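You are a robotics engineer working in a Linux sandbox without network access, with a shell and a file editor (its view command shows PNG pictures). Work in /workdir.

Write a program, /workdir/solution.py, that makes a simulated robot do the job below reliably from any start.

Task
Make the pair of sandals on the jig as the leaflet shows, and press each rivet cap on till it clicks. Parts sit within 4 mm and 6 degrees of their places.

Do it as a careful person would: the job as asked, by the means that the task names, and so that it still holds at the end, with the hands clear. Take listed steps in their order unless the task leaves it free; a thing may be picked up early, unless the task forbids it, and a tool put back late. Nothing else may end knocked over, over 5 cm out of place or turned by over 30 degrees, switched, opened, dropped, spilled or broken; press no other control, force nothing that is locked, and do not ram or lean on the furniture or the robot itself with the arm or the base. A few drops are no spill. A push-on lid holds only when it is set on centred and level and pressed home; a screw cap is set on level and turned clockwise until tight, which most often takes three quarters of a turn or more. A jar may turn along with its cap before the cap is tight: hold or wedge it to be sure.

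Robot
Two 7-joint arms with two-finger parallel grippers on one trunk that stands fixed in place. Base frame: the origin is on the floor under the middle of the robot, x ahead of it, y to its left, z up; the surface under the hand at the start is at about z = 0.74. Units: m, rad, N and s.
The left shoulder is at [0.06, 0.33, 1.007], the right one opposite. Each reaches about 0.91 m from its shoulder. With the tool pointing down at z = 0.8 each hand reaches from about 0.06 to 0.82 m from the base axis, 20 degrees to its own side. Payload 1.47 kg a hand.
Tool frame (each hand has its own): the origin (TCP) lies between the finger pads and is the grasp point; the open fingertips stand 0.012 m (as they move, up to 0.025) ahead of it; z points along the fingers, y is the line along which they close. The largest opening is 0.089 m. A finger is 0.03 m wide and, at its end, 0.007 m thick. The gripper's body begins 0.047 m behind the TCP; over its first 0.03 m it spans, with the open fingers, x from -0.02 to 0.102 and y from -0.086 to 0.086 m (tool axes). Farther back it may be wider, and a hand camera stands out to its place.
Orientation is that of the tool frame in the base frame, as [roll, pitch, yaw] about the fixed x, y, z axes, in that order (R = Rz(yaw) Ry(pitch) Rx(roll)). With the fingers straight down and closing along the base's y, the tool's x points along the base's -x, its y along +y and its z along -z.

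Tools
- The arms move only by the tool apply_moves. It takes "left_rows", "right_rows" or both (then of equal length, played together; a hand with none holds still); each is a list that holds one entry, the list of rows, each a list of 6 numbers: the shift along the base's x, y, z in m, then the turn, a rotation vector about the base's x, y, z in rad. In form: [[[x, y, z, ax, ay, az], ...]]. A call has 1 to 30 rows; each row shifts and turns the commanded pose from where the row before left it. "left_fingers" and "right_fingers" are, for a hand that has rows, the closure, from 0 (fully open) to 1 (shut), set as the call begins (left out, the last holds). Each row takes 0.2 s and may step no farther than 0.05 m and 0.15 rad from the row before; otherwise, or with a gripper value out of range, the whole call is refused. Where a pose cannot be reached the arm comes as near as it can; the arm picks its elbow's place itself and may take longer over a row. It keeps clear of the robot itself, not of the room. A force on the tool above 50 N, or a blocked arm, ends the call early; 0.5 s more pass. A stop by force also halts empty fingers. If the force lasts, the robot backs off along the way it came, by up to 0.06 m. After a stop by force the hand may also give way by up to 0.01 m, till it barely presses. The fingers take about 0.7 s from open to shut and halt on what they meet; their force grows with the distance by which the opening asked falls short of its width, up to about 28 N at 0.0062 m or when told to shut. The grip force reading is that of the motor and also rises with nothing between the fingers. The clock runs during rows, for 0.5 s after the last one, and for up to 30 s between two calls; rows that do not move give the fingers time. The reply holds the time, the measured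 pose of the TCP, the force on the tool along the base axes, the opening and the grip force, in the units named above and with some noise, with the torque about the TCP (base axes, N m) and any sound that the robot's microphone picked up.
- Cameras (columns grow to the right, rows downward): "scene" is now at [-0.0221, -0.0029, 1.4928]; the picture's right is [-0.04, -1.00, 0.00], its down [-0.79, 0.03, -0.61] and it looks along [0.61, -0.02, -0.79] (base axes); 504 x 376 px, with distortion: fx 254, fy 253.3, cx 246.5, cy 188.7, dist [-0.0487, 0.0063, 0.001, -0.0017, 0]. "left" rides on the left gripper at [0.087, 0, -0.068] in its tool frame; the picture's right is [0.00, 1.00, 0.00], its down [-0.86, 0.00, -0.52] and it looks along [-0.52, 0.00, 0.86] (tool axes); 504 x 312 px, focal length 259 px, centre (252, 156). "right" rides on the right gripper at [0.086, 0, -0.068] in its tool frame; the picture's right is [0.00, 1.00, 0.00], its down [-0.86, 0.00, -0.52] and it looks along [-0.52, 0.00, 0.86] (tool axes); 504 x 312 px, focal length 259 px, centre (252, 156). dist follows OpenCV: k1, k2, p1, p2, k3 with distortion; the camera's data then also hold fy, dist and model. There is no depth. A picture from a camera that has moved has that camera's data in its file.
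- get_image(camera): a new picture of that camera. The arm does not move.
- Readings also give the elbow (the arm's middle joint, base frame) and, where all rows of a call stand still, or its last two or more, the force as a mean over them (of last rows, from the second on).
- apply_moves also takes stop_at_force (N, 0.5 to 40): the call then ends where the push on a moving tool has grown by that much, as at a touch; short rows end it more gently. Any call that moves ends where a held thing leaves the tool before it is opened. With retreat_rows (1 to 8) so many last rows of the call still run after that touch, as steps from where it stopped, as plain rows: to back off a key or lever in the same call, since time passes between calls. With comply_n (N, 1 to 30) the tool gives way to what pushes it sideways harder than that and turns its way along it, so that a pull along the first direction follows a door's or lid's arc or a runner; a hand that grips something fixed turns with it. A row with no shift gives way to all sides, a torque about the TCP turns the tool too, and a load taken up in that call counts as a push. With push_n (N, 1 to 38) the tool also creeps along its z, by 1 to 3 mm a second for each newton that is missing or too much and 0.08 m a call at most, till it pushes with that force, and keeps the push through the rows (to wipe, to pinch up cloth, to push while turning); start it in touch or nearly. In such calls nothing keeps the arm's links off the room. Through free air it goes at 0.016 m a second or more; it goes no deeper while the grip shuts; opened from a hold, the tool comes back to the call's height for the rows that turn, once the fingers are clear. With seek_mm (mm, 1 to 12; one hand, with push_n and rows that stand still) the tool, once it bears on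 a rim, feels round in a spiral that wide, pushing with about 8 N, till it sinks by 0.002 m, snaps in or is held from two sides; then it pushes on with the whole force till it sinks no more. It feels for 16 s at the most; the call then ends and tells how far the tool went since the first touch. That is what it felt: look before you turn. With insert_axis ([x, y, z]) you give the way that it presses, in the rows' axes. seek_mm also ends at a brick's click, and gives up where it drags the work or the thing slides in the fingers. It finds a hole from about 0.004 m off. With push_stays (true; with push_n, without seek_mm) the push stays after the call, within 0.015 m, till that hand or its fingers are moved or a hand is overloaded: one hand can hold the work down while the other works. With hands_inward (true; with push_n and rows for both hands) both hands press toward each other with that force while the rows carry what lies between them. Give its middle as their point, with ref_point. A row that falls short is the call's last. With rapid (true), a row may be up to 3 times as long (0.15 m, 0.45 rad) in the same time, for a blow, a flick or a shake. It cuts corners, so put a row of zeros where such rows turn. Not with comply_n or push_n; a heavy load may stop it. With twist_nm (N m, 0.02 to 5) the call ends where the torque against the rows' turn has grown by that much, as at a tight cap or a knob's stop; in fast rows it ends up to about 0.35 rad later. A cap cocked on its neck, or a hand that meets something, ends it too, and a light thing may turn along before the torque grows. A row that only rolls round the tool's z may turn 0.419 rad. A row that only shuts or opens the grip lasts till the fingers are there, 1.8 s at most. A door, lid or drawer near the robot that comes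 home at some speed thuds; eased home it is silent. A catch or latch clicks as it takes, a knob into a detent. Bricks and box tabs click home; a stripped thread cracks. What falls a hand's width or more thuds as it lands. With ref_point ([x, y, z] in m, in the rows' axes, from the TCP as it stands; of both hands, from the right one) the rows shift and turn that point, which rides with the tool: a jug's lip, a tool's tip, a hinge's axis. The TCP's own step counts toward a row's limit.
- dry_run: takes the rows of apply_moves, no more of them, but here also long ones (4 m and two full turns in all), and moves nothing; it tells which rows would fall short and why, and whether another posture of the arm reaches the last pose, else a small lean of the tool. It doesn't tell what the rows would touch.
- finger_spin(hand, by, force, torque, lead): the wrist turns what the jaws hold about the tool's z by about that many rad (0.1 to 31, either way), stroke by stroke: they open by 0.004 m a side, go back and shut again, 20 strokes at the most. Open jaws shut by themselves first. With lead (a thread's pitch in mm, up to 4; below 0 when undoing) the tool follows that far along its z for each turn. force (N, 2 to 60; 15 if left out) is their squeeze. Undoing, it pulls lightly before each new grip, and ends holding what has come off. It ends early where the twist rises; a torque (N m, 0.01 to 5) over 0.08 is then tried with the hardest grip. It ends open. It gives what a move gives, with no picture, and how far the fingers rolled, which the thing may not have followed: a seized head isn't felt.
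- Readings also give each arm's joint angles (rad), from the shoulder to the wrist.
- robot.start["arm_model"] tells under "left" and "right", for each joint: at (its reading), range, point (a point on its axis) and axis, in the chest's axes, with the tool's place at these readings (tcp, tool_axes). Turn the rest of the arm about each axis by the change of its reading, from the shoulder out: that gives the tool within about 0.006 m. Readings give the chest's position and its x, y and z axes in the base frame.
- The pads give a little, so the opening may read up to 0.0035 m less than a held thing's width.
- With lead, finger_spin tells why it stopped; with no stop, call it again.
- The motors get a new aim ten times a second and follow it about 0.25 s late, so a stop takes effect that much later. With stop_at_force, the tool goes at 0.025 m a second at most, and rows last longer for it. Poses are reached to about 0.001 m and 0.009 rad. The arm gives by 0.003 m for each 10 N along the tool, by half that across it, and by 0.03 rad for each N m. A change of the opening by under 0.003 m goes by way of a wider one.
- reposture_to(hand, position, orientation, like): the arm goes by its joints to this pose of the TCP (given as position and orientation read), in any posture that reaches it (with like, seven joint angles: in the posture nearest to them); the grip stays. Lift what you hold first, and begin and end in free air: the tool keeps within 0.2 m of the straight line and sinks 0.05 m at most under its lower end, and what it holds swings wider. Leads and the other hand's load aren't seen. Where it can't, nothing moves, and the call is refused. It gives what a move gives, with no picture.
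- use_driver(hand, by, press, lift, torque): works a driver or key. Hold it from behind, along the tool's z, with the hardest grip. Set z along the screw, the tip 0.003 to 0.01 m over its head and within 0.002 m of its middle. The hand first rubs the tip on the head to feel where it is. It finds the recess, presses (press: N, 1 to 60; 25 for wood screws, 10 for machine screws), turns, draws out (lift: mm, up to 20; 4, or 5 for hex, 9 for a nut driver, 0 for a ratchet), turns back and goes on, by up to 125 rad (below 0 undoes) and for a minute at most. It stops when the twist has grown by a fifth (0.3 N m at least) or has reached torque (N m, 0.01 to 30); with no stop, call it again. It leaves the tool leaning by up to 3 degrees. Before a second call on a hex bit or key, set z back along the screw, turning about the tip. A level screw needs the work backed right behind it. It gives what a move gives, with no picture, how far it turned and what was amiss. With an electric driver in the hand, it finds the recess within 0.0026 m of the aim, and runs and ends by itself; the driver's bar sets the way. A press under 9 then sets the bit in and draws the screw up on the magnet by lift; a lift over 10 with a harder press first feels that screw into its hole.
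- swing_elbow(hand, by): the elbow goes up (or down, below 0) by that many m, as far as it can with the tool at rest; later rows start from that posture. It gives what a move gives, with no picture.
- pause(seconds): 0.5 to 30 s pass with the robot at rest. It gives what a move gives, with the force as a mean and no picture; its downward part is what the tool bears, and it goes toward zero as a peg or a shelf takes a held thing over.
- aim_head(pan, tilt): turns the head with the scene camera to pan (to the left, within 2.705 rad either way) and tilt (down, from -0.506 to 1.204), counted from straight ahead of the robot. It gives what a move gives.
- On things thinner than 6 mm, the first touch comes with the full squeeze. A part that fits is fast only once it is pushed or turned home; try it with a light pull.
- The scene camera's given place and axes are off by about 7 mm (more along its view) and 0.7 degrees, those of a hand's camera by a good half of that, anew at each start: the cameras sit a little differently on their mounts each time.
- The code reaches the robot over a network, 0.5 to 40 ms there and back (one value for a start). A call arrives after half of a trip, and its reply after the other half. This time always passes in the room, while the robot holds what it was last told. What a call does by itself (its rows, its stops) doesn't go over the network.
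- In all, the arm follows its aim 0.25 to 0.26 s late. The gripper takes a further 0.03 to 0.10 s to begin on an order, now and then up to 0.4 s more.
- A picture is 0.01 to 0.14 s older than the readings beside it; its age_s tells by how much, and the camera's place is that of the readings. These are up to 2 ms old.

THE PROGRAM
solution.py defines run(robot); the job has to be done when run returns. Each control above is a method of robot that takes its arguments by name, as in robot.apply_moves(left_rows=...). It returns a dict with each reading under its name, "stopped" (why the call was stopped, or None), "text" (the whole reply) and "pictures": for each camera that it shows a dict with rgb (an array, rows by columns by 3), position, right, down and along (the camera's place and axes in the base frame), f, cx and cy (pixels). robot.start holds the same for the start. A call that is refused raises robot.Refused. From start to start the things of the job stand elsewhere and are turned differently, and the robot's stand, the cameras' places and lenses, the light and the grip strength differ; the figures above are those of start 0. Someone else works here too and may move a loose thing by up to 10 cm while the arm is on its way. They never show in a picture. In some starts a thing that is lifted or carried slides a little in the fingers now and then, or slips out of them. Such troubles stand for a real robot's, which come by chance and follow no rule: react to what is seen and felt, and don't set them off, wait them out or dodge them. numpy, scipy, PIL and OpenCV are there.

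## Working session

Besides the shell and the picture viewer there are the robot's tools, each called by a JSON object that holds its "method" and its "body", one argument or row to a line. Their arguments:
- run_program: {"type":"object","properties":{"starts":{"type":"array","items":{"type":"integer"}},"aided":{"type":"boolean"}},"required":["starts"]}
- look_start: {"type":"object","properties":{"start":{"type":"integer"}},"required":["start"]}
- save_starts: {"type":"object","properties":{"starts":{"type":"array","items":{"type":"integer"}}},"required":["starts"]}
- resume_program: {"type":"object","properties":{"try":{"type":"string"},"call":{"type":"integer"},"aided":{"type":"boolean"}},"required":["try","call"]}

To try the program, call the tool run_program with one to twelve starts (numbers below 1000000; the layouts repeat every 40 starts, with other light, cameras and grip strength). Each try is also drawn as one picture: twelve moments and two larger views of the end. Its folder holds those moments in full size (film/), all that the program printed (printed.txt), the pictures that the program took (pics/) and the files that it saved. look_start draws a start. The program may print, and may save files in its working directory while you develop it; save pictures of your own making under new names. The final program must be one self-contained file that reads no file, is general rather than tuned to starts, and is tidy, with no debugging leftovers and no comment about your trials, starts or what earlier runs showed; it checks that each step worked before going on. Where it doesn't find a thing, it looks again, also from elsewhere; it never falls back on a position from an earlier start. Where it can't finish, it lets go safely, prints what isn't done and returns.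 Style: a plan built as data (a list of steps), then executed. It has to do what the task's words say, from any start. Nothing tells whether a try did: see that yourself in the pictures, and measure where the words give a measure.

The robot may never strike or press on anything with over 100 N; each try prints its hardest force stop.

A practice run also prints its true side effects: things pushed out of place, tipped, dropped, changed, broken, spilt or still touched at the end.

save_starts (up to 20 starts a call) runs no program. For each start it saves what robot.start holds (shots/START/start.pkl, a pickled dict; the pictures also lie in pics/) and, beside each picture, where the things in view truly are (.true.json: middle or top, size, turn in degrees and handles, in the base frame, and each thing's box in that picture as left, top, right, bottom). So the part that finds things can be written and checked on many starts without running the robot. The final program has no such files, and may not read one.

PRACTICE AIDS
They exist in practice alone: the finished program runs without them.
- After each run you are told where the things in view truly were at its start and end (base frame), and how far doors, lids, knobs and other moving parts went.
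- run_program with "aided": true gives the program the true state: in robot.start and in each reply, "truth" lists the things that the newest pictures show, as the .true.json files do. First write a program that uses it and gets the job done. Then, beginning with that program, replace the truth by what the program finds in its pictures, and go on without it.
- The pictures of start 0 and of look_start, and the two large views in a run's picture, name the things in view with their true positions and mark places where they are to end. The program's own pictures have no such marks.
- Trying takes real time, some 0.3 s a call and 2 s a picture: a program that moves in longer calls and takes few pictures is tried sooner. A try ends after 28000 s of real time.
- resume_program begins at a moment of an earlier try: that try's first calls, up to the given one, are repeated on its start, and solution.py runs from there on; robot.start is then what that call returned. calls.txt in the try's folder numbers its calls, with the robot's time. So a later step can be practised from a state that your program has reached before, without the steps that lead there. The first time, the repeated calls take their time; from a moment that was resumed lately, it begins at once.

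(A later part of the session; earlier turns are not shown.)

View /workdir/runs/032_start65/film.png

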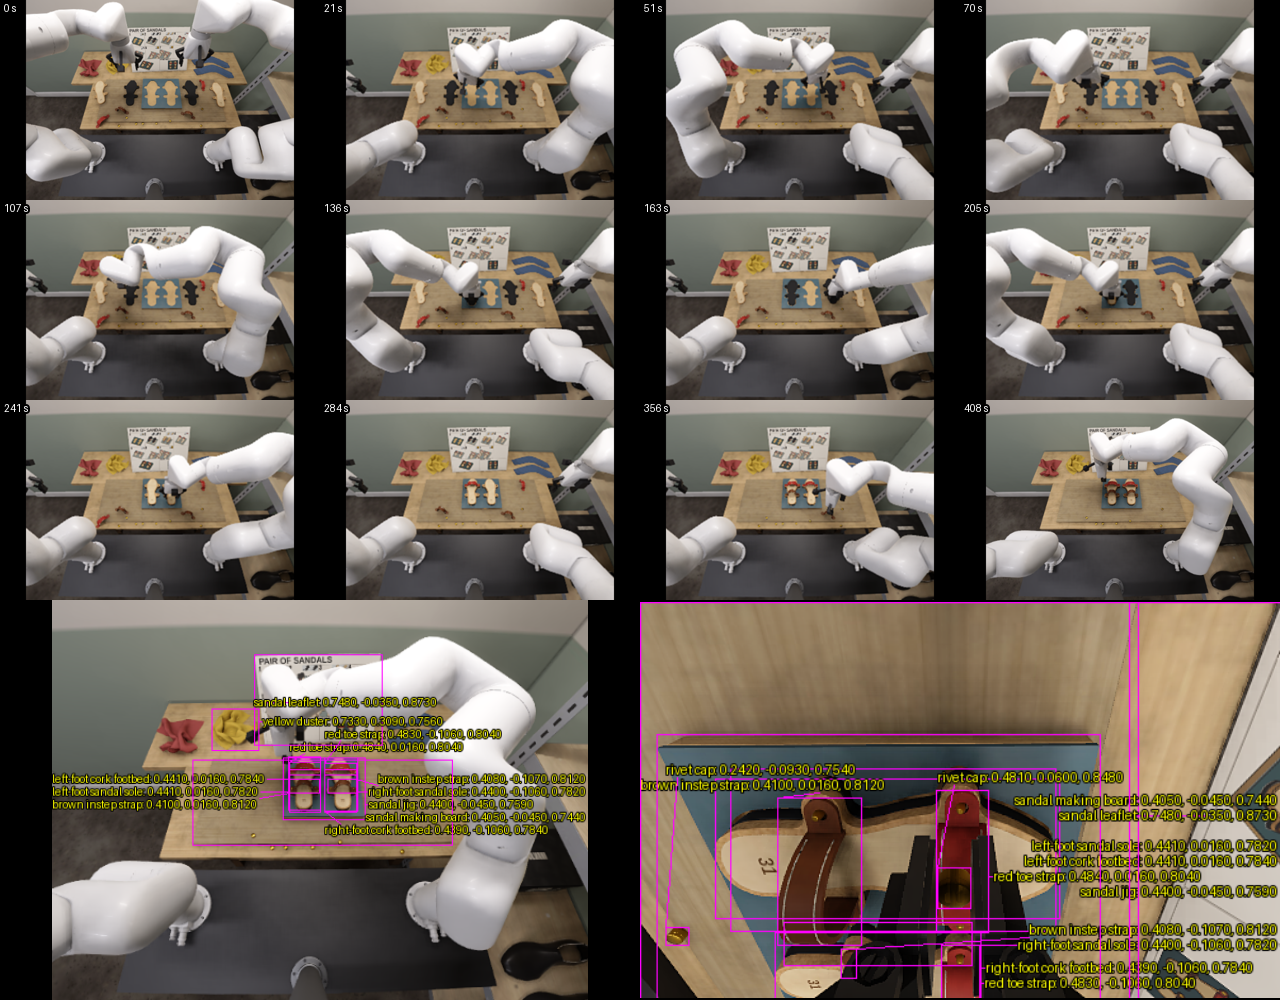

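```bash
cd /workdir && ls && wc -l src/*.py && cat src/job.py
```

```text
L
S
build.py
pics
runs
shots
solution.py
src
src_ctx3
start0
tmp
   252 src/arm.py
   133 src/devtail.py
   271 src/find.py
   120 src/grip.py
   587 src/job.py
    57 src/job0.py
    22 src/job1.py
   136 src/kin.py
   132 src/parts.py
   275 src/see.py
  1985 total
from grip import *
from contextlib import suppress
from itertools import dropwhile
from scipy.ndimage import maximum_filter1d
from scipy.spatial import cKDTree

# ---------------------------------------------------------------- the work

# For each sort of part: how far it sinks onto its seat, and how far above the seat it may stop.
ENTRY = {"sole": (POCKET_DEPTH, 0.0012), "footbed": (POST_TOP - SOLE_HEIGHT, 0.003),
         "strap": (POST_TOP - SOLE_HEIGHT - BED_HEIGHT, 0.0032), "cap": (0.005, 0.0028)}
CAP_SEAT, CAP_LEAD = 0.0292, 0.0009  # the height of a seated cap; how far beyond the post a held one is aimed
# Where to try again after a miss, in the tool's x and y; the camera judges x less well.
TRIALS = 0.001 * np.array([[0, 0], [0, 0], [-1.3, 0], [1.3, 0], [0, 1.2], [0, -1.2], [-2.4, 0], [2.4, 0]])
ATTEMPTS = 8


class Move:
    """Which hand takes a thing, how, and where the tool then goes: to the seat or to a free spot."""

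    def __init__(self, hand, thing, grasp, goal, to_seat):
        self.hand, self.thing, self.grasp, self.goal, self.to_seat = hand, thing, grasp, goal, to_seat


class Job:
    def __init__(self, robot):
        self.rig = Rig(robot)
        self.hands = self.rig.hands
        self.loose, self.built = [], {}
        self.sandals = {side: Pose([0, sign * POCKET_Y, -POCKET_DEPTH]) for side, sign in SIDES.items()}
        self.jigs, self.held, self.surveys = {}, None, 0

    # ------------------------------------------------------------ getting to know the bench

    def locate_jig(self):
        height = 0.74 + BOARD_HEIGHT + JIG_HEIGHT
        jig = find_jig(View(self.rig.robot.start["pictures"]["scene"]), height)
        for pan, tilt in ((0.0, 0.9), (0.3, 0.8), (-0.3, 1.0)):
            if jig is None:
                for hand in self.hands.values():
                    hand.go(Pose([0.4, SIDES[hand.side] * 0.36, 1.05], hand.aim.R))
                self.rig.call("aim_head", pan=pan, tilt=tilt)
                jig = find_jig(self.rig.picture("scene"), height)
        if jig is None:
            raise Trouble("the jig is nowhere to be seen")
        self.rig.jig = Pose(np.r_[jig.p[:2], height], about_z(jig.yaw))

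    def calibrate(self, side):
        """Learn a hand camera's colours and mounting from views of the jig, and the jig's height by touch."""
        hand, sign, views = self.hands[side], SIDES[side], []
        hand.other.park()
        for yaw, lean, distance, aside in ((np.pi / 2, 0.4, 0.2, 0.06), (np.pi, 0.0, 0.25, -0.07),
                                           (-np.pi / 2, 0.1, 0.25, 0.07), (0.3, -0.15, 0.2, -0.06)):
            target = self.rig.jig.p + about_z(sign * yaw) @ [0, sign * aside, 0]
            views += hand.look_from([viewpoint(target, distance, sign * yaw, lean - less) for less in (0, 0.2, 0.4)])
        hand.gains = white_balance(views, self.rig.jig)
        _, seen, share = calibrate([view.balance(hand.gains).correct(np.zeros(7)) for view in views], self.rig.jig, 0.02)
        if share < 0.7:
            raise Trouble(f"the {side} camera does not make out the jig")
        above = Pose(seen([-0.09, 0, tip_depth(0) + 0.006]), attitude(sign * np.pi / 2))
        hand.fly(above.raised(0.02))
        hand.move(above, opening=0.0, rest=3)
        touched = hand.move(above.raised(-0.012), pace=0.001, stop_at_force=2.5)["stopped"]
        height = hand.pose.p[2] - tip_depth(0)
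        hand.move(hand.overhead(above), opening=FULL_OPENING)
        if not touched or abs(height - seen.p[2]) > 0.004:
            raise Trouble(f"the {side} hand does not feel the jig where it sees it")
        hand.mount, self.jigs[side], share = calibrate(views, Pose(np.r_[seen.p[:2], height], seen.R), 2e-5)
        self.rig.jig = self.jigs[side]
        log("calibrated", side, np.round(hand.mount * 1e3, 1), np.round(self.rig.jig.p, 4), round(self.rig.jig.yaw, 4), round(share, 2))

    def survey(self, kinds=tuple(SHAPES)):
        """Look over the table for loose parts; each survey looks from somewhere else than the last."""
        found, jig = [], self.rig.jig
        inward, yaw = ((0.0, 0.0), (0.1, 0.4), (0.05, -0.4))[self.surveys % 3]
        self.surveys += 1
        for hand in self.hands.values():
            hand.rise()
        for hand in sorted(self.hands.values(), key=lambda hand: abs(hand.pose.p[1])):
            sign, views = SIDES[hand.side], []
            hand.other.park()
            for x, y, lean in ((0.0, 0.245, 0.35), (-0.11, 0.31, 0.2), (-0.11, 0.15, 0.2)):
                place = jig([x, sign * (y - inward), 0.235])
                views += hand.look_from([Pose(place, attitude(np.pi + sign * yaw, lean + more)) for more in (0, -0.2, 0.2)])
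            for kind in sorted(kinds, key=lambda kind: kind == "cap"):
                for lead in views[-1:] if kind.split()[-1] in ("sole", "footbed") else views[::-1]:
                    group = [view for view in views if view is not lead] + [lead]
                    found += self.loose_in(kind, group, jig([0, sign * 0.22, 0]), 0.32, found)
        found = [Thing("cap", Pose(thing.middle), thing.score) if thing.sort == "cap" else thing for thing in found]
        self.loose = [thing for thing in self.loose if thing.kind not in kinds] + distinct(found)
        log("survey", [(t.kind, round(t.score, 2), np.round(t.middle, 3).tolist(), int(np.degrees(t.pose.tilt))) for t in self.loose])

    def loose_in(self, kind, views, around, reach, found=()):
        """The parts of a kind in the views, without those that are built in, and without posts taken for caps."""
        known = [thing for thing in [*found, *self.built.values()] if thing.kind == kind]
        things = find(kind, views, self.rig.jig, around, reach, known)
        if kind == "cap":
            soles = [thing for thing in [*self.built.values(), *self.loose, *found] if thing.sort == "sole"]
            posts = [views[-1].project(sole.pose(np.c_[POSTS, np.full(4, z)])) for sole in soles for z in (0.018, 0.028)]
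            things = [cap for cap in things if all(
                np.linalg.norm(pixels - views[-1].project(cap.pose.p), axis=1).min() * np.linalg.norm(
                    cap.pose.p - views[-1].eye.p) / views[-1].focal[0] > 0.007 for pixels in posts)]
        return [thing for thing in things if not any(thing.same_as(part) for part in self.built.values())]

    def obstacles(self, but=None):
        """Points on everything that stands on the table."""
        board = np.array([[BOARD_X[0], BOARD_SIDE], [BOARD_X[0], -BOARD_SIDE],
                          [BOARD_X[1], -BOARD_SIDE], [BOARD_X[1], BOARD_SIDE]])
        rim = resample(board, 0.004)[0]
        fixed = self.rig.jig(np.r_[JIG.points, np.c_[rim, np.full(len(rim), -JIG_HEIGHT)]])
        return np.concatenate([fixed] + [thing.cloud for thing in [*self.loose, *self.built.values()] if thing is not but])

    # ------------------------------------------------------------ choosing a move

    def seats(self, kind, side, post, jig):
        """The poses in which a part sits right on a sandal."""
        sandal, sort = jig @ self.sandals[side], kind.split()[-1]
        if sort == "cap":
            return [sandal @ Pose([*POSTS[post], CAP_SEAT], about_z(-np.sign(POSTS[post, 1]) * np.pi / 2))]
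        if sort == "strap":
            place = [STRAPS[kind.split()[0]][3], 0, SOLE_HEIGHT + BED_HEIGHT]
            return [sandal @ Pose(place, about_z(yaw)) for yaw in (0, np.pi)]
        return [sandal.raised(SOLE_HEIGHT if sort == "footbed" else 0)]

    def takings(self, thing, to_seat):
        """The ways to take a thing that are clear of its neighbours, as (cost, hand, grasp), the cheapest first."""
        cloud, ways = self.obstacles(thing), []
        for grasp in grasps(thing):
            room = hand_room(grasp.tool, grasp.opening, grasp.width, cloud)
            for hand in self.hands.values() if room > -0.0005 and (grasp.use == "fit" or not to_seat) else ():
                step = hand.aim.step_to(grasp.tool)
                near = np.linalg.norm(step[:3]) < 0.2
                cost = grasp.cost + 2 * ramp(room, 0.004, 0) + (0.5 * np.linalg.norm(step[3:]) if near else 1.6)
                if np.linalg.norm((grasp.tool.p - hand.chain.points[0])[:2]) < 0.8:
                    ways.append((cost, hand, grasp))
        return sorted(ways, key=lambda way: way[0])

    def cheapest(self, thing, to_seat, goals, most_effort=np.inf):
        """The easiest move of a thing; goals(hand, grasp) gives the cost and the tool pose at its far end."""
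        best, least = None, np.inf
        for cost, hand, grasp in self.takings(thing, to_seat):
            if cost < least:
                effort = hand.effort(grasp.tool)
                cost += effort if effort < most_effort else np.inf
            if cost < least:
                more, goal = goals(hand, grasp)
                more += 0.1 * np.linalg.norm(turn_of(goal.R @ grasp.tool.R.T)) if goal else 0
                if cost + more < least:
                    best, least = Move(hand, thing, grasp, goal, to_seat), cost + more
        return best

    def choose(self, thing, seats):
        """Straight to a seat if a hand can do that, else to a free spot from which one can."""
        known = {}

        def at_seat(hand, grasp):
            tools = [seat @ grasp.hold.inv() for seat in seats]
            key = (hand.side, *np.round(tools[0].p, 2), *np.round(tools[0].R[:, 0], 2))
            if key not in known:
                known[key] = [hand.effort(tool, tool.raised(0.04)) for tool in tools]
            return min(zip(known[key], tools), key=lambda way: way[0])

        def at_spot(hand, grasp):
            key = (hand.side, *np.round(grasp.hold.p, 3), *np.round(grasp.hold.R[2], 1))
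            if key not in known:
                known[key] = self.free_spot(hand, thing, grasp, seats[0].p if seats else thing.middle)
            return known[key]

        for most_effort in (4.0, np.inf):
            direct = self.cheapest(thing, True, at_seat, most_effort) if seats and is_upright(thing) else None
            move = direct or self.cheapest(thing, False, at_spot, most_effort)
            if move:
                return move

    def free_spot(self, hand, thing, grasp, seat):
        """The cost and the tool pose of setting a held thing down on the board, handy for going on to its seat."""
        jig, cloud = self.rig.jig, self.obstacles(thing)
        skin, ways = grasp.hold(np.r_[thing.shape.corners, thing.shape.corners * [1, 0.3, 1]]), []
        shoulders = sorted((each.chain.points[0, :2] for each in self.hands.values()), key=lambda p: np.linalg.norm(p - seat[:2]))
        shoulders = shoulders if np.linalg.norm(shoulders[1] - seat[:2]) < 0.7 else shoulders[:1]
        standing, lying = cKDTree(cloud[:, :2]), at_rest(grasp.tool @ grasp.hold)
        for yaw in np.radians(np.arange(0, 360, 30)):
            R = attitude(yaw, TIPPING_LEAN) if grasp.use == "tip" else about_z(yaw) @ lying.R @ grasp.hold.R.T
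            body = skin @ R.T
            for x, y in product((-0.16, -0.11, -0.04, 0.0, 0.04), np.arange(-0.32, 0.33, 0.04)):
                place = jig([x, y, -JIG_HEIGHT])
                tool = Pose(place - np.r_[body[:, :2].mean(0), body[:, 2].min()], R)
                apart = standing.query(tool(skin)[::3, :2])[0].min()
                handy = any(0.29 < np.linalg.norm(place[:2] - shoulder) < 0.62 for shoulder in shoulders)
                if floor_under(jig, place) < jig.p[2] and apart > 0.018 and handy:
                    cost = 2 * np.linalg.norm(place - thing.middle) + 2 * ramp(apart, 0.05, 0.018)
                    ways.append((cost + abs(wrap(yaw)) * (grasp.use != "tip"), tool))
        best = (np.inf, None)
        clear = (way for way in sorted(ways, key=lambda way: way[0]) if hand_room(way[1], grasp.opening, grasp.width, cloud) > 0.004)
        for count, (cost, tool) in enumerate(clear):
            if cost > best[0] or count > (60 if best[1] else 200):
                break
            best = min(best, (cost + hand.effort(tool), tool), key=lambda way: way[0])
        return best

    # ------------------------------------------------------------ handling

    def hover(self, move):
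        """Over the grasp, with the fingertips above the thing."""
        tips = move.grasp.tool([[x, 0, tip_depth(move.grasp.opening)] for x in (-FINGER_HALF, FINGER_HALF)])
        return move.grasp.tool.raised(move.thing.cloud[:, 2].max() + 0.02 - tips[:, 2].min())

    def overlook(self, thing, move):
        """A view of a thing from as nearly straight above as a hand can give, if possible by the one that takes it."""
        cloud, ways = self.obstacles(), []
        nearest = {"cap": 0.15, "strap": 0.17}.get(thing.sort, 0.24)
        for hand, yaw, lean, more in product(self.hands.values(), np.radians(np.arange(0, 360, 30)),
                                             (0.45, 0.25, 0.05), (0, 0.04, 0.08)):
            pose = viewpoint(thing.middle, nearest + more, yaw, lean).shifted(about_z(yaw) @ [0.13 * (0.45 - lean), 0, 0])
            cost = 2 * (0.45 - lean) + 15 * more + 3 * np.linalg.norm((thing.middle - hand.chain.points[0])[:2])
            if move:
                cost += 4 * (hand is not move.hand) + 0.3 * np.linalg.norm(turn_of(pose.R @ move.grasp.tool.R.T))
            ways.append((cost, hand, pose))
        least, best = np.inf, None
        for cost, hand, pose in sorted(ways, key=lambda way: way[0]):
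            if cost < least and hand_room(pose, FULL_OPENING, FULL_OPENING, cloud) > 0.012 and (
                    pose.p[2] > self.rig.jig.p[2] + 0.02):
                cost += hand.effort(pose)
                least, best = (cost, (hand, pose)) if cost < least else (least, best)
        if best is None:
            raise Trouble(f"no hand can look at the {thing.kind}")
        hand, pose = best
        hand.other.park(pose)
        hand.fly(pose, opening=FULL_OPENING)
        return hand.look()

    def approach(self, thing, seats):
        """Look at a thing from above and from over its grasp till both views agree; it may be moved meanwhile."""
        top, confirmed = None, False
        for _ in range(10):
            move = self.choose(thing, seats)
            if top is None:
                top = self.overlook(thing, move)
                thing, confirmed = self.find_again(thing, [top])
                continue
            if move is None:
                raise Trouble(f"no hand can take the {thing.kind} where it lies")
            step = move.hand.aim.step_to(self.hover(move))
            if confirmed and np.linalg.norm(step[:3]) < 0.02 and np.linalg.norm(step[3:]) < 0.45:
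                return move
            move.hand.other.park(move.grasp.tool, move.goal)
< truncated lines 270-330 >
..._HALF, FINGER_HALF), (-0.035, 0.035), (tip_depth(hand.opening),))
        skin = np.r_[self.held.pose(SHAPES[self.held.kind].corners), tips]
        outline = np.r_[skin, hand.chain.HAND_BALLS[:, :3]]
        sizes = np.r_[np.zeros(len(skin)), hand.chain.HAND_BALLS[:, 3]]
        for delay in (0.2, 0.0, 0.5, 0.8):  # the turn begins once the thing is away from the table's edge and the rack
            shares = np.r_[np.linspace(0, delay, int(np.ceil(delay * strides)), endpoint=False),
                           np.linspace(delay, 1, int(max((1 - delay) * strides, turns)) + 2)]
            path = [Pose(start.p + share * (goal.p - start.p), about_z(sweep * turned) @ turn(rest * turned) @ start.R)
                    for share, turned in zip(shares, ramp(shares, delay, 1))]
            if min(self.rig.room_left(pose.raised(0.05)(outline), sizes) for pose in path[1:]) > 0.005:
                break
        cloud, heights = self.obstacles(), []
        for pose in path:
            near = cKDTree(pose(skin)[:, :2]).query(cloud[:, :2], distance_upper_bound=0.04)[0] < 1
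            level = max(cloud[near, 2].max(initial=0) + 0.014, self.rig.jig.p[2] + 0.022)
            heights.append(level - (skin @ pose.R.T)[:, 2].min())
        heights = maximum_filter1d(heights, 3)
        path = [Pose(np.r_[pose.p[:2], height], pose.R) for pose, height in zip(path, heights)]
        hand.move(*path, rest=1)
        self.held.check()
        if np.linalg.norm(hand.pose.step_to(path[-1])) > 0.02 or hand.chain.strain(hand.joints[None])[0] > cost.min() + 1.5:
            hand.fly(path[-1])

    def set_down(self, goal, depth=0.012):
        """Lower the held thing till it touches, and let go."""
        hand = self.held.hand
        hand.go(goal.raised(0.008))
        hand.move(goal.raised(-depth), pace=0.0015, stop_at_force=2.5)
        self.held.check()
        self.loose.append(Thing(self.held.kind, at_rest(hand.pose @ self.held.pose)))
        self.let_go()

    def let_go(self):
        hand, self.held = self.held.hand, None
        hand.send([STILL] * 3, opening=min(hand.opening + 0.012, FULL_OPENING))
        hand.move(hand.aim.shifted(0.015 * (UP - hand.aim.R[:, 2])), pace=0.015)

    def put_aside(self, move):
        """Set the held thing down on a free spot; one that did not stand right is tipped over on the way."""
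        held = self.held
        if move.grasp.use == "tip":
            held.hand.fly(move.goal.raised(0.05))
        else:
            self.carry(move.goal)
        held.look()
        lowest = (move.goal @ held.pose)(SHAPES[held.kind].corners)[:, 2].min()
        self.set_down(move.goal.raised(self.rig.jig.p[2] - JIG_HEIGHT - lowest))

    def line_up(self, side, post):
        """Bring the held part just over its seat, looking at both on the way down. Gives the seat."""
        held, hand = self.held, self.held.hand
        for _ in range(4):
            seats = self.seats(held.kind, side, post, self.jig_in(held.look(), hand))
            seat = min(seats, key=lambda seat: np.linalg.norm(hand.aim.step_to(seat @ held.pose.inv())))
            ready = (seat @ held.pose.inv()).raised(ENTRY[held.sort][0] + 0.004)
            step = hand.aim.step_to(ready)
            hand.go(Pose(np.r_[ready.p[:2], max(ready.p[2], hand.aim.p[2])], ready.R), ready, pace=0.02)
            if np.linalg.norm(step * [1, 1, 0.3, 0.1, 0.1, 0.1]) < 0.003:
                break
        return seat

    def insert(self, side, post):
        """Lower the held part onto its seat. Where it stops too high, lift it and try close by."""
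        held, hand = self.held, self.held.hand
        depth, allowance = ENTRY[held.sort]
        self.rig.sounds.clear()
        for trial in TRIALS - [CAP_LEAD * (held.sort == "cap"), 0]:
            seat = self.line_up(side, post)
            goal = Pose(seat.p - hand.pose.R @ (held.pose.p - np.r_[trial, 0]), hand.aim.R)
            hand.go(goal.raised(depth + 0.002))
            hand.move(goal.raised(-0.003), pace=0.0015, stop_at_force=3 if held.sort == "cap" else 4)
            held.check()
            log("   inserted", trial * 1e3, np.round(seat.step_to(hand.pose @ held.pose) * 1e3, 1))
            if held.sort == "cap" and hand.pose.p[2] - goal.p[2] > allowance:
                hand.bear_down(8)
                held.check()
                log("   sought", np.round(seat.step_to(hand.pose @ held.pose) * 1e3, 1), self.rig.sounds)
            if hand.pose.p[2] - goal.p[2] < allowance or self.rig.clicked():
                return seat
            hand.move(hand.aim.raised(goal.p[2] + depth + 0.005 - hand.aim.p[2]), pace=0.01)
        raise Trouble(f"the {held.kind} does not go onto its seat")

    def press_home(self, seat):
        """Press the held cap till it clicks: first in the fingers, and where they slide on it, with their tips."""
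        hand, hold = self.held.hand, self.held.pose
        if not self.rig.clicked():
            hand.move(hand.aim.raised(-0.012), pace=0.001, stop_at_force=12)
        log("   pressed", np.round(seat.step_to(hand.pose @ hold) * 1e3, 1), self.rig.sounds)
        self.let_go()
        on_top = Pose(seat.p - hand.aim.R @ np.r_[hold.p[:2], tip_depth(0) + CAP_HEIGHT - CAP_WALL / 2], hand.aim.R)
        for force in (15, 25):
            if not self.rig.clicked():
                hand.move(on_top.raised(0.012), opening=0.0, rest=3)
                hand.move(on_top.raised(-0.02), pace=0.0015, stop_at_force=force)
                log("   tips", np.round(on_top.step_to(hand.pose) * 1e3, 1), self.rig.sounds)
                hand.move(on_top.raised(0.02), pace=0.01)
        if not self.rig.clicked():
            self.loose.append(Thing("cap", seat))
            raise Trouble("the cap did not click")
        return Thing("cap", seat)

    def jig_in(self, view, hand):
        """The jig as this view shows it, which takes out most of what the arm's readings are off by."""
        jig = self.jigs[hand.side]
        for part in self.built.values():
            view.hide_shape(part.shape, part.pose)
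        seen, share = fit_pose([view], JIG, jig, np.r_[4e-4, 4e-4, 5e-5, 1e-4, 1e-4, 0.002], (3, 2))
        log("   jig", np.round(jig.step_to(seen) * 1e3, 1), round(share, 2))
        return seen if share > 0.6 else jig

    def release(self, seat, side):
        """Let go of the held part and look whether it sits right; if not, it counts as loose again."""
        hand, kind = self.held.hand, self.held.kind
        self.let_go()
        self.loose.append(Thing(kind, seat))
        hand.go(hand.aim.raised(0.02), opening=FULL_OPENING)
        view = hand.look()
        thing = fitted(kind, [view], seat, (4, 3, 2, 2))
        off = (thing.pose(thing.shape.corners) - seat(thing.shape.corners))[:, 2].max()
        log("   check", kind, round(thing.score, 2), np.round(seat.step_to(thing.pose) * 1e3, 1), "high %.1f" % (off * 1e3), round(agreement(thing, view), 2))
        if agreement(thing, view) < 0.5 or np.linalg.norm(thing.pose.p - seat.p) > 0.004 or (
                off > (0.003 if thing.sort == "sole" else 0.005)):
            raise Trouble(f"the {kind} does not sit right")
        if thing.sort == "sole":
            found = self.jig_in(view, hand).inv() @ thing.pose
            self.sandals[side] = Pose(np.r_[found.p[:2], -POCKET_DEPTH], about_z(found.yaw))
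            log("   sandal", np.round(found.p * 1e3, 1), round(found.yaw, 4))
        self.loose.pop()
        return thing

    # ------------------------------------------------------------ the steps

    def next_up(self, kind, side):
        """The loose thing to take next: one of this kind, or where all are hemmed in, what stands in the way."""
        jig = self.rig.jig

        def rank(thing):
            failures = sum(np.linalg.norm((pose.p - thing.middle)[:2]) < 0.05 for _, pose in self.rig.shunned)
            return floor_under(jig, thing.middle) < jig.p[2], failures, -SIDES[side] * thing.middle[1]

        things = sorted((thing for thing in self.loose if thing.kind == kind), key=rank)
        if not things:
            raise Trouble(f"no {kind} is to be seen")
        hemmed = cKDTree(things[0].cloud)
        neighbours = sorted((hemmed.query(other.cloud)[0].min(), index) for index, other in enumerate(self.loose))
        things += [self.loose[index] for gap, index in neighbours if gap < 0.04]
        return next((thing for thing in things if self.takings(thing, False)), things[0])

    def fit(self, kind, side, post=None):
        """One step of the leaflet: a part goes onto a sandal, if need be by way of a free spot."""
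        on_hand = sum(thing.kind == kind for thing in [*self.loose, *self.built.values()])
        if on_hand < sum(step[2:3] == (kind,) for step in plan()):
            self.survey((kind,))
        for _ in range(5):
            thing = self.next_up(kind, side)
            move = self.approach(thing, self.seats(kind, side, post, self.rig.jig) if thing.kind == kind else [])
            log("move", move.hand.side, thing.kind, "seat" if move.to_seat else "aside", np.round(move.goal.p, 3))
            self.take(move)
            if move.to_seat:
                self.carry(move.goal)
                seat = self.insert(side, post)
                self.built[kind, side, post] = self.press_home(seat) if kind == "cap" else self.release(seat, side)
                return
            self.put_aside(move)
        raise Trouble(f"the {kind} cannot be taken so that it fits")

    def empty_hand(self, hand):
        """A cap that slips can get caught in the fingers' links. Open them close over the middle of the board."""
        cloud, jig = self.obstacles(), self.rig.jig
        spots = [Pose(jig([x, SIDES[hand.side] * y, tip_depth(0) - JIG_HEIGHT + 0.015]), attitude(yaw))
                 for x, y, yaw in product((-0.03, 0.03, -0.09), (0.25, 0.2, 0.3), (np.pi, np.pi / 2, -np.pi / 2))]
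        spot = min(spots, key=lambda spot: hand.effort(spot) + np.linalg.norm(hand.aim.step_to(spot)[3:]) + 10 * ramp(
            hand_room(spot, FULL_OPENING, 0, cloud), 0.03, 0) + 10 * np.linalg.norm(spot.p - spots[0].p))
        hand.other.park(spot)
        hand.fly(spot)
        for opening in np.linspace(0, FULL_OPENING, 5)[1:]:
            hand.send([STILL] * 2, opening=opening)

    def recover(self):
        """Put back what is still held, note where a dropped thing fell, and get both hands up."""
        held = self.held
        if self.rig.heading and (not held or held.is_there()):
            self.rig.shunned.append(self.rig.heading)
        if held and held.is_there():
            with suppress(Trouble):
                self.carry(held.move.grasp.tool)
                self.set_down(held.move.grasp.tool)
        if self.held and held.is_there():
            with suppress(Trouble):
                self.set_down(held.hand.aim, depth=0.2)
        lost, self.held = self.held, None
        if lost and lost.kind == "cap":
            self.empty_hand(lost.hand)
        elif lost:
            back = (lost.move.grasp.tool.p - lost.hand.pose.p) * [1, 1, 0]
            back *= min(1, 0.09 / max(np.linalg.norm(back), 0.01))  # a slip is noticed a moment late
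            fallen = Thing(lost.kind, at_rest(lost.hand.pose @ lost.pose).shifted(back))
            self.loose.append(Thing(lost.kind, fallen.pose.raised(
                floor_under(self.rig.jig, fallen.middle) - fallen.cloud[:, 2].min())))
        for hand in self.hands.values() if self.rig.jig else ():
            hand.rise()

    def withdraw(self):
        if self.rig.jig:
            for hand in sorted(self.hands.values(), key=lambda hand: SIDES[hand.side] * hand.pose.p[1]):
                hand.park()


def at_rest(pose):
    """The pose with the axis that is nearest to upright set upright."""
    axis = max(np.r_[pose.R.T, -pose.R.T], key=lambda axis: axis[2])
    return Pose(pose.p, turn(unit(np.cross(axis, UP)) * np.arccos(min(axis[2], 1))) @ pose.R)


class Held:
    """A part in a hand, with its pose in the tool's axes."""

    def __init__(self, move, pose):
        self.move, self.hand, self.kind, self.sort, self.pose = move, move.hand, move.thing.kind, move.thing.sort, pose
        self.measured = False

    def is_there(self):
        return self.hand.opening > 0.6 * self.move.grasp.width

    def check(self):
        if not self.is_there():
            raise Trouble(f"the {self.kind} slipped out of the fingers")

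    def look(self):
        """Measure how the part sits in the fingers. Gives the view, with the part marked as hiding what is behind."""
        self.check()
        view, shape = self.hand.look(), SHAPES[self.kind]
        spread = np.array([7e-4, 3e-4, 0.0015, 0.003, 0.02, 0.003] if self.kind == "cap" else
                          [0.003, 5e-4, 0.002, 0.02, 0.05, 0.02])
        pose, share = fit_pose([view], shape, self.pose, spread, (6, 4, 3, 2, 2), [view.tool])
        if share < 0.75 and self.kind != "cap":
            wide = fit_pose([view], shape, self.pose, spread * [3, 2, 2, 2, 2, 4], (20, 12, 6, 4, 3, 2, 2), [view.tool])
            pose, share = wide if wide[1] > share + 0.1 else (pose, share)
        log("   held", self.kind, round(share, 2), np.round(self.pose.step_to(pose) * 1e3, 1), np.round(pose.p * 1e3, 1))
        if share > (0.8 if self.kind == "cap" else 0.5):
            self.pose = pose
        self.measured = share > 0.5
        view.hide_shape(shape, view.tool @ self.pose)
        return view


def plan():
    """The steps in their order, each as its name, its action and that action's arguments."""
    steps = [("find the jig", Job.locate_jig)]
    steps += [(f"set up the {side} camera", Job.calibrate, side) for side in ("right", "left")]
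    steps += [("look over the parts", Job.survey)]
    for part in ("{} sole", "{} footbed", "red strap", "brown strap"):
        steps += [(f"{part.format(side)} on the {side} sandal", Job.fit, part.format(side), side) for side in SIDES]
    steps += [(f"cap {post + 1} of the {side} sandal", Job.fit, "cap", side, post)
              for side in SIDES for post in range(len(POSTS))]
    return steps + [("take the hands away", Job.withdraw)]


def carry_out(job, name, action, *arguments):
    """Try a step till it has worked, putting things in order after each setback. Tells whether it has."""
    job.rig.shunned, job.rig.berth = [], 0.0
    log("==", name, _mark(job, name))
    for _ in range(ATTEMPTS):
        try:
            action(job, *arguments)
            return True
        except Trouble as trouble:
            print(f"{name}: {trouble}")
            log("TROUBLE", trouble)
        with suppress(Trouble):
            job.recover()
    return False


def run(robot):
    job = Job(robot)
    left_over = list(dropwhile(lambda step: carry_out(job, *step), plan()))
    if left_over:
        with suppress(Trouble):
            job.withdraw()
    print("Not done: " + "; ".join(step[0] for step in left_over) if left_over else "Both sandals are made.")
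```

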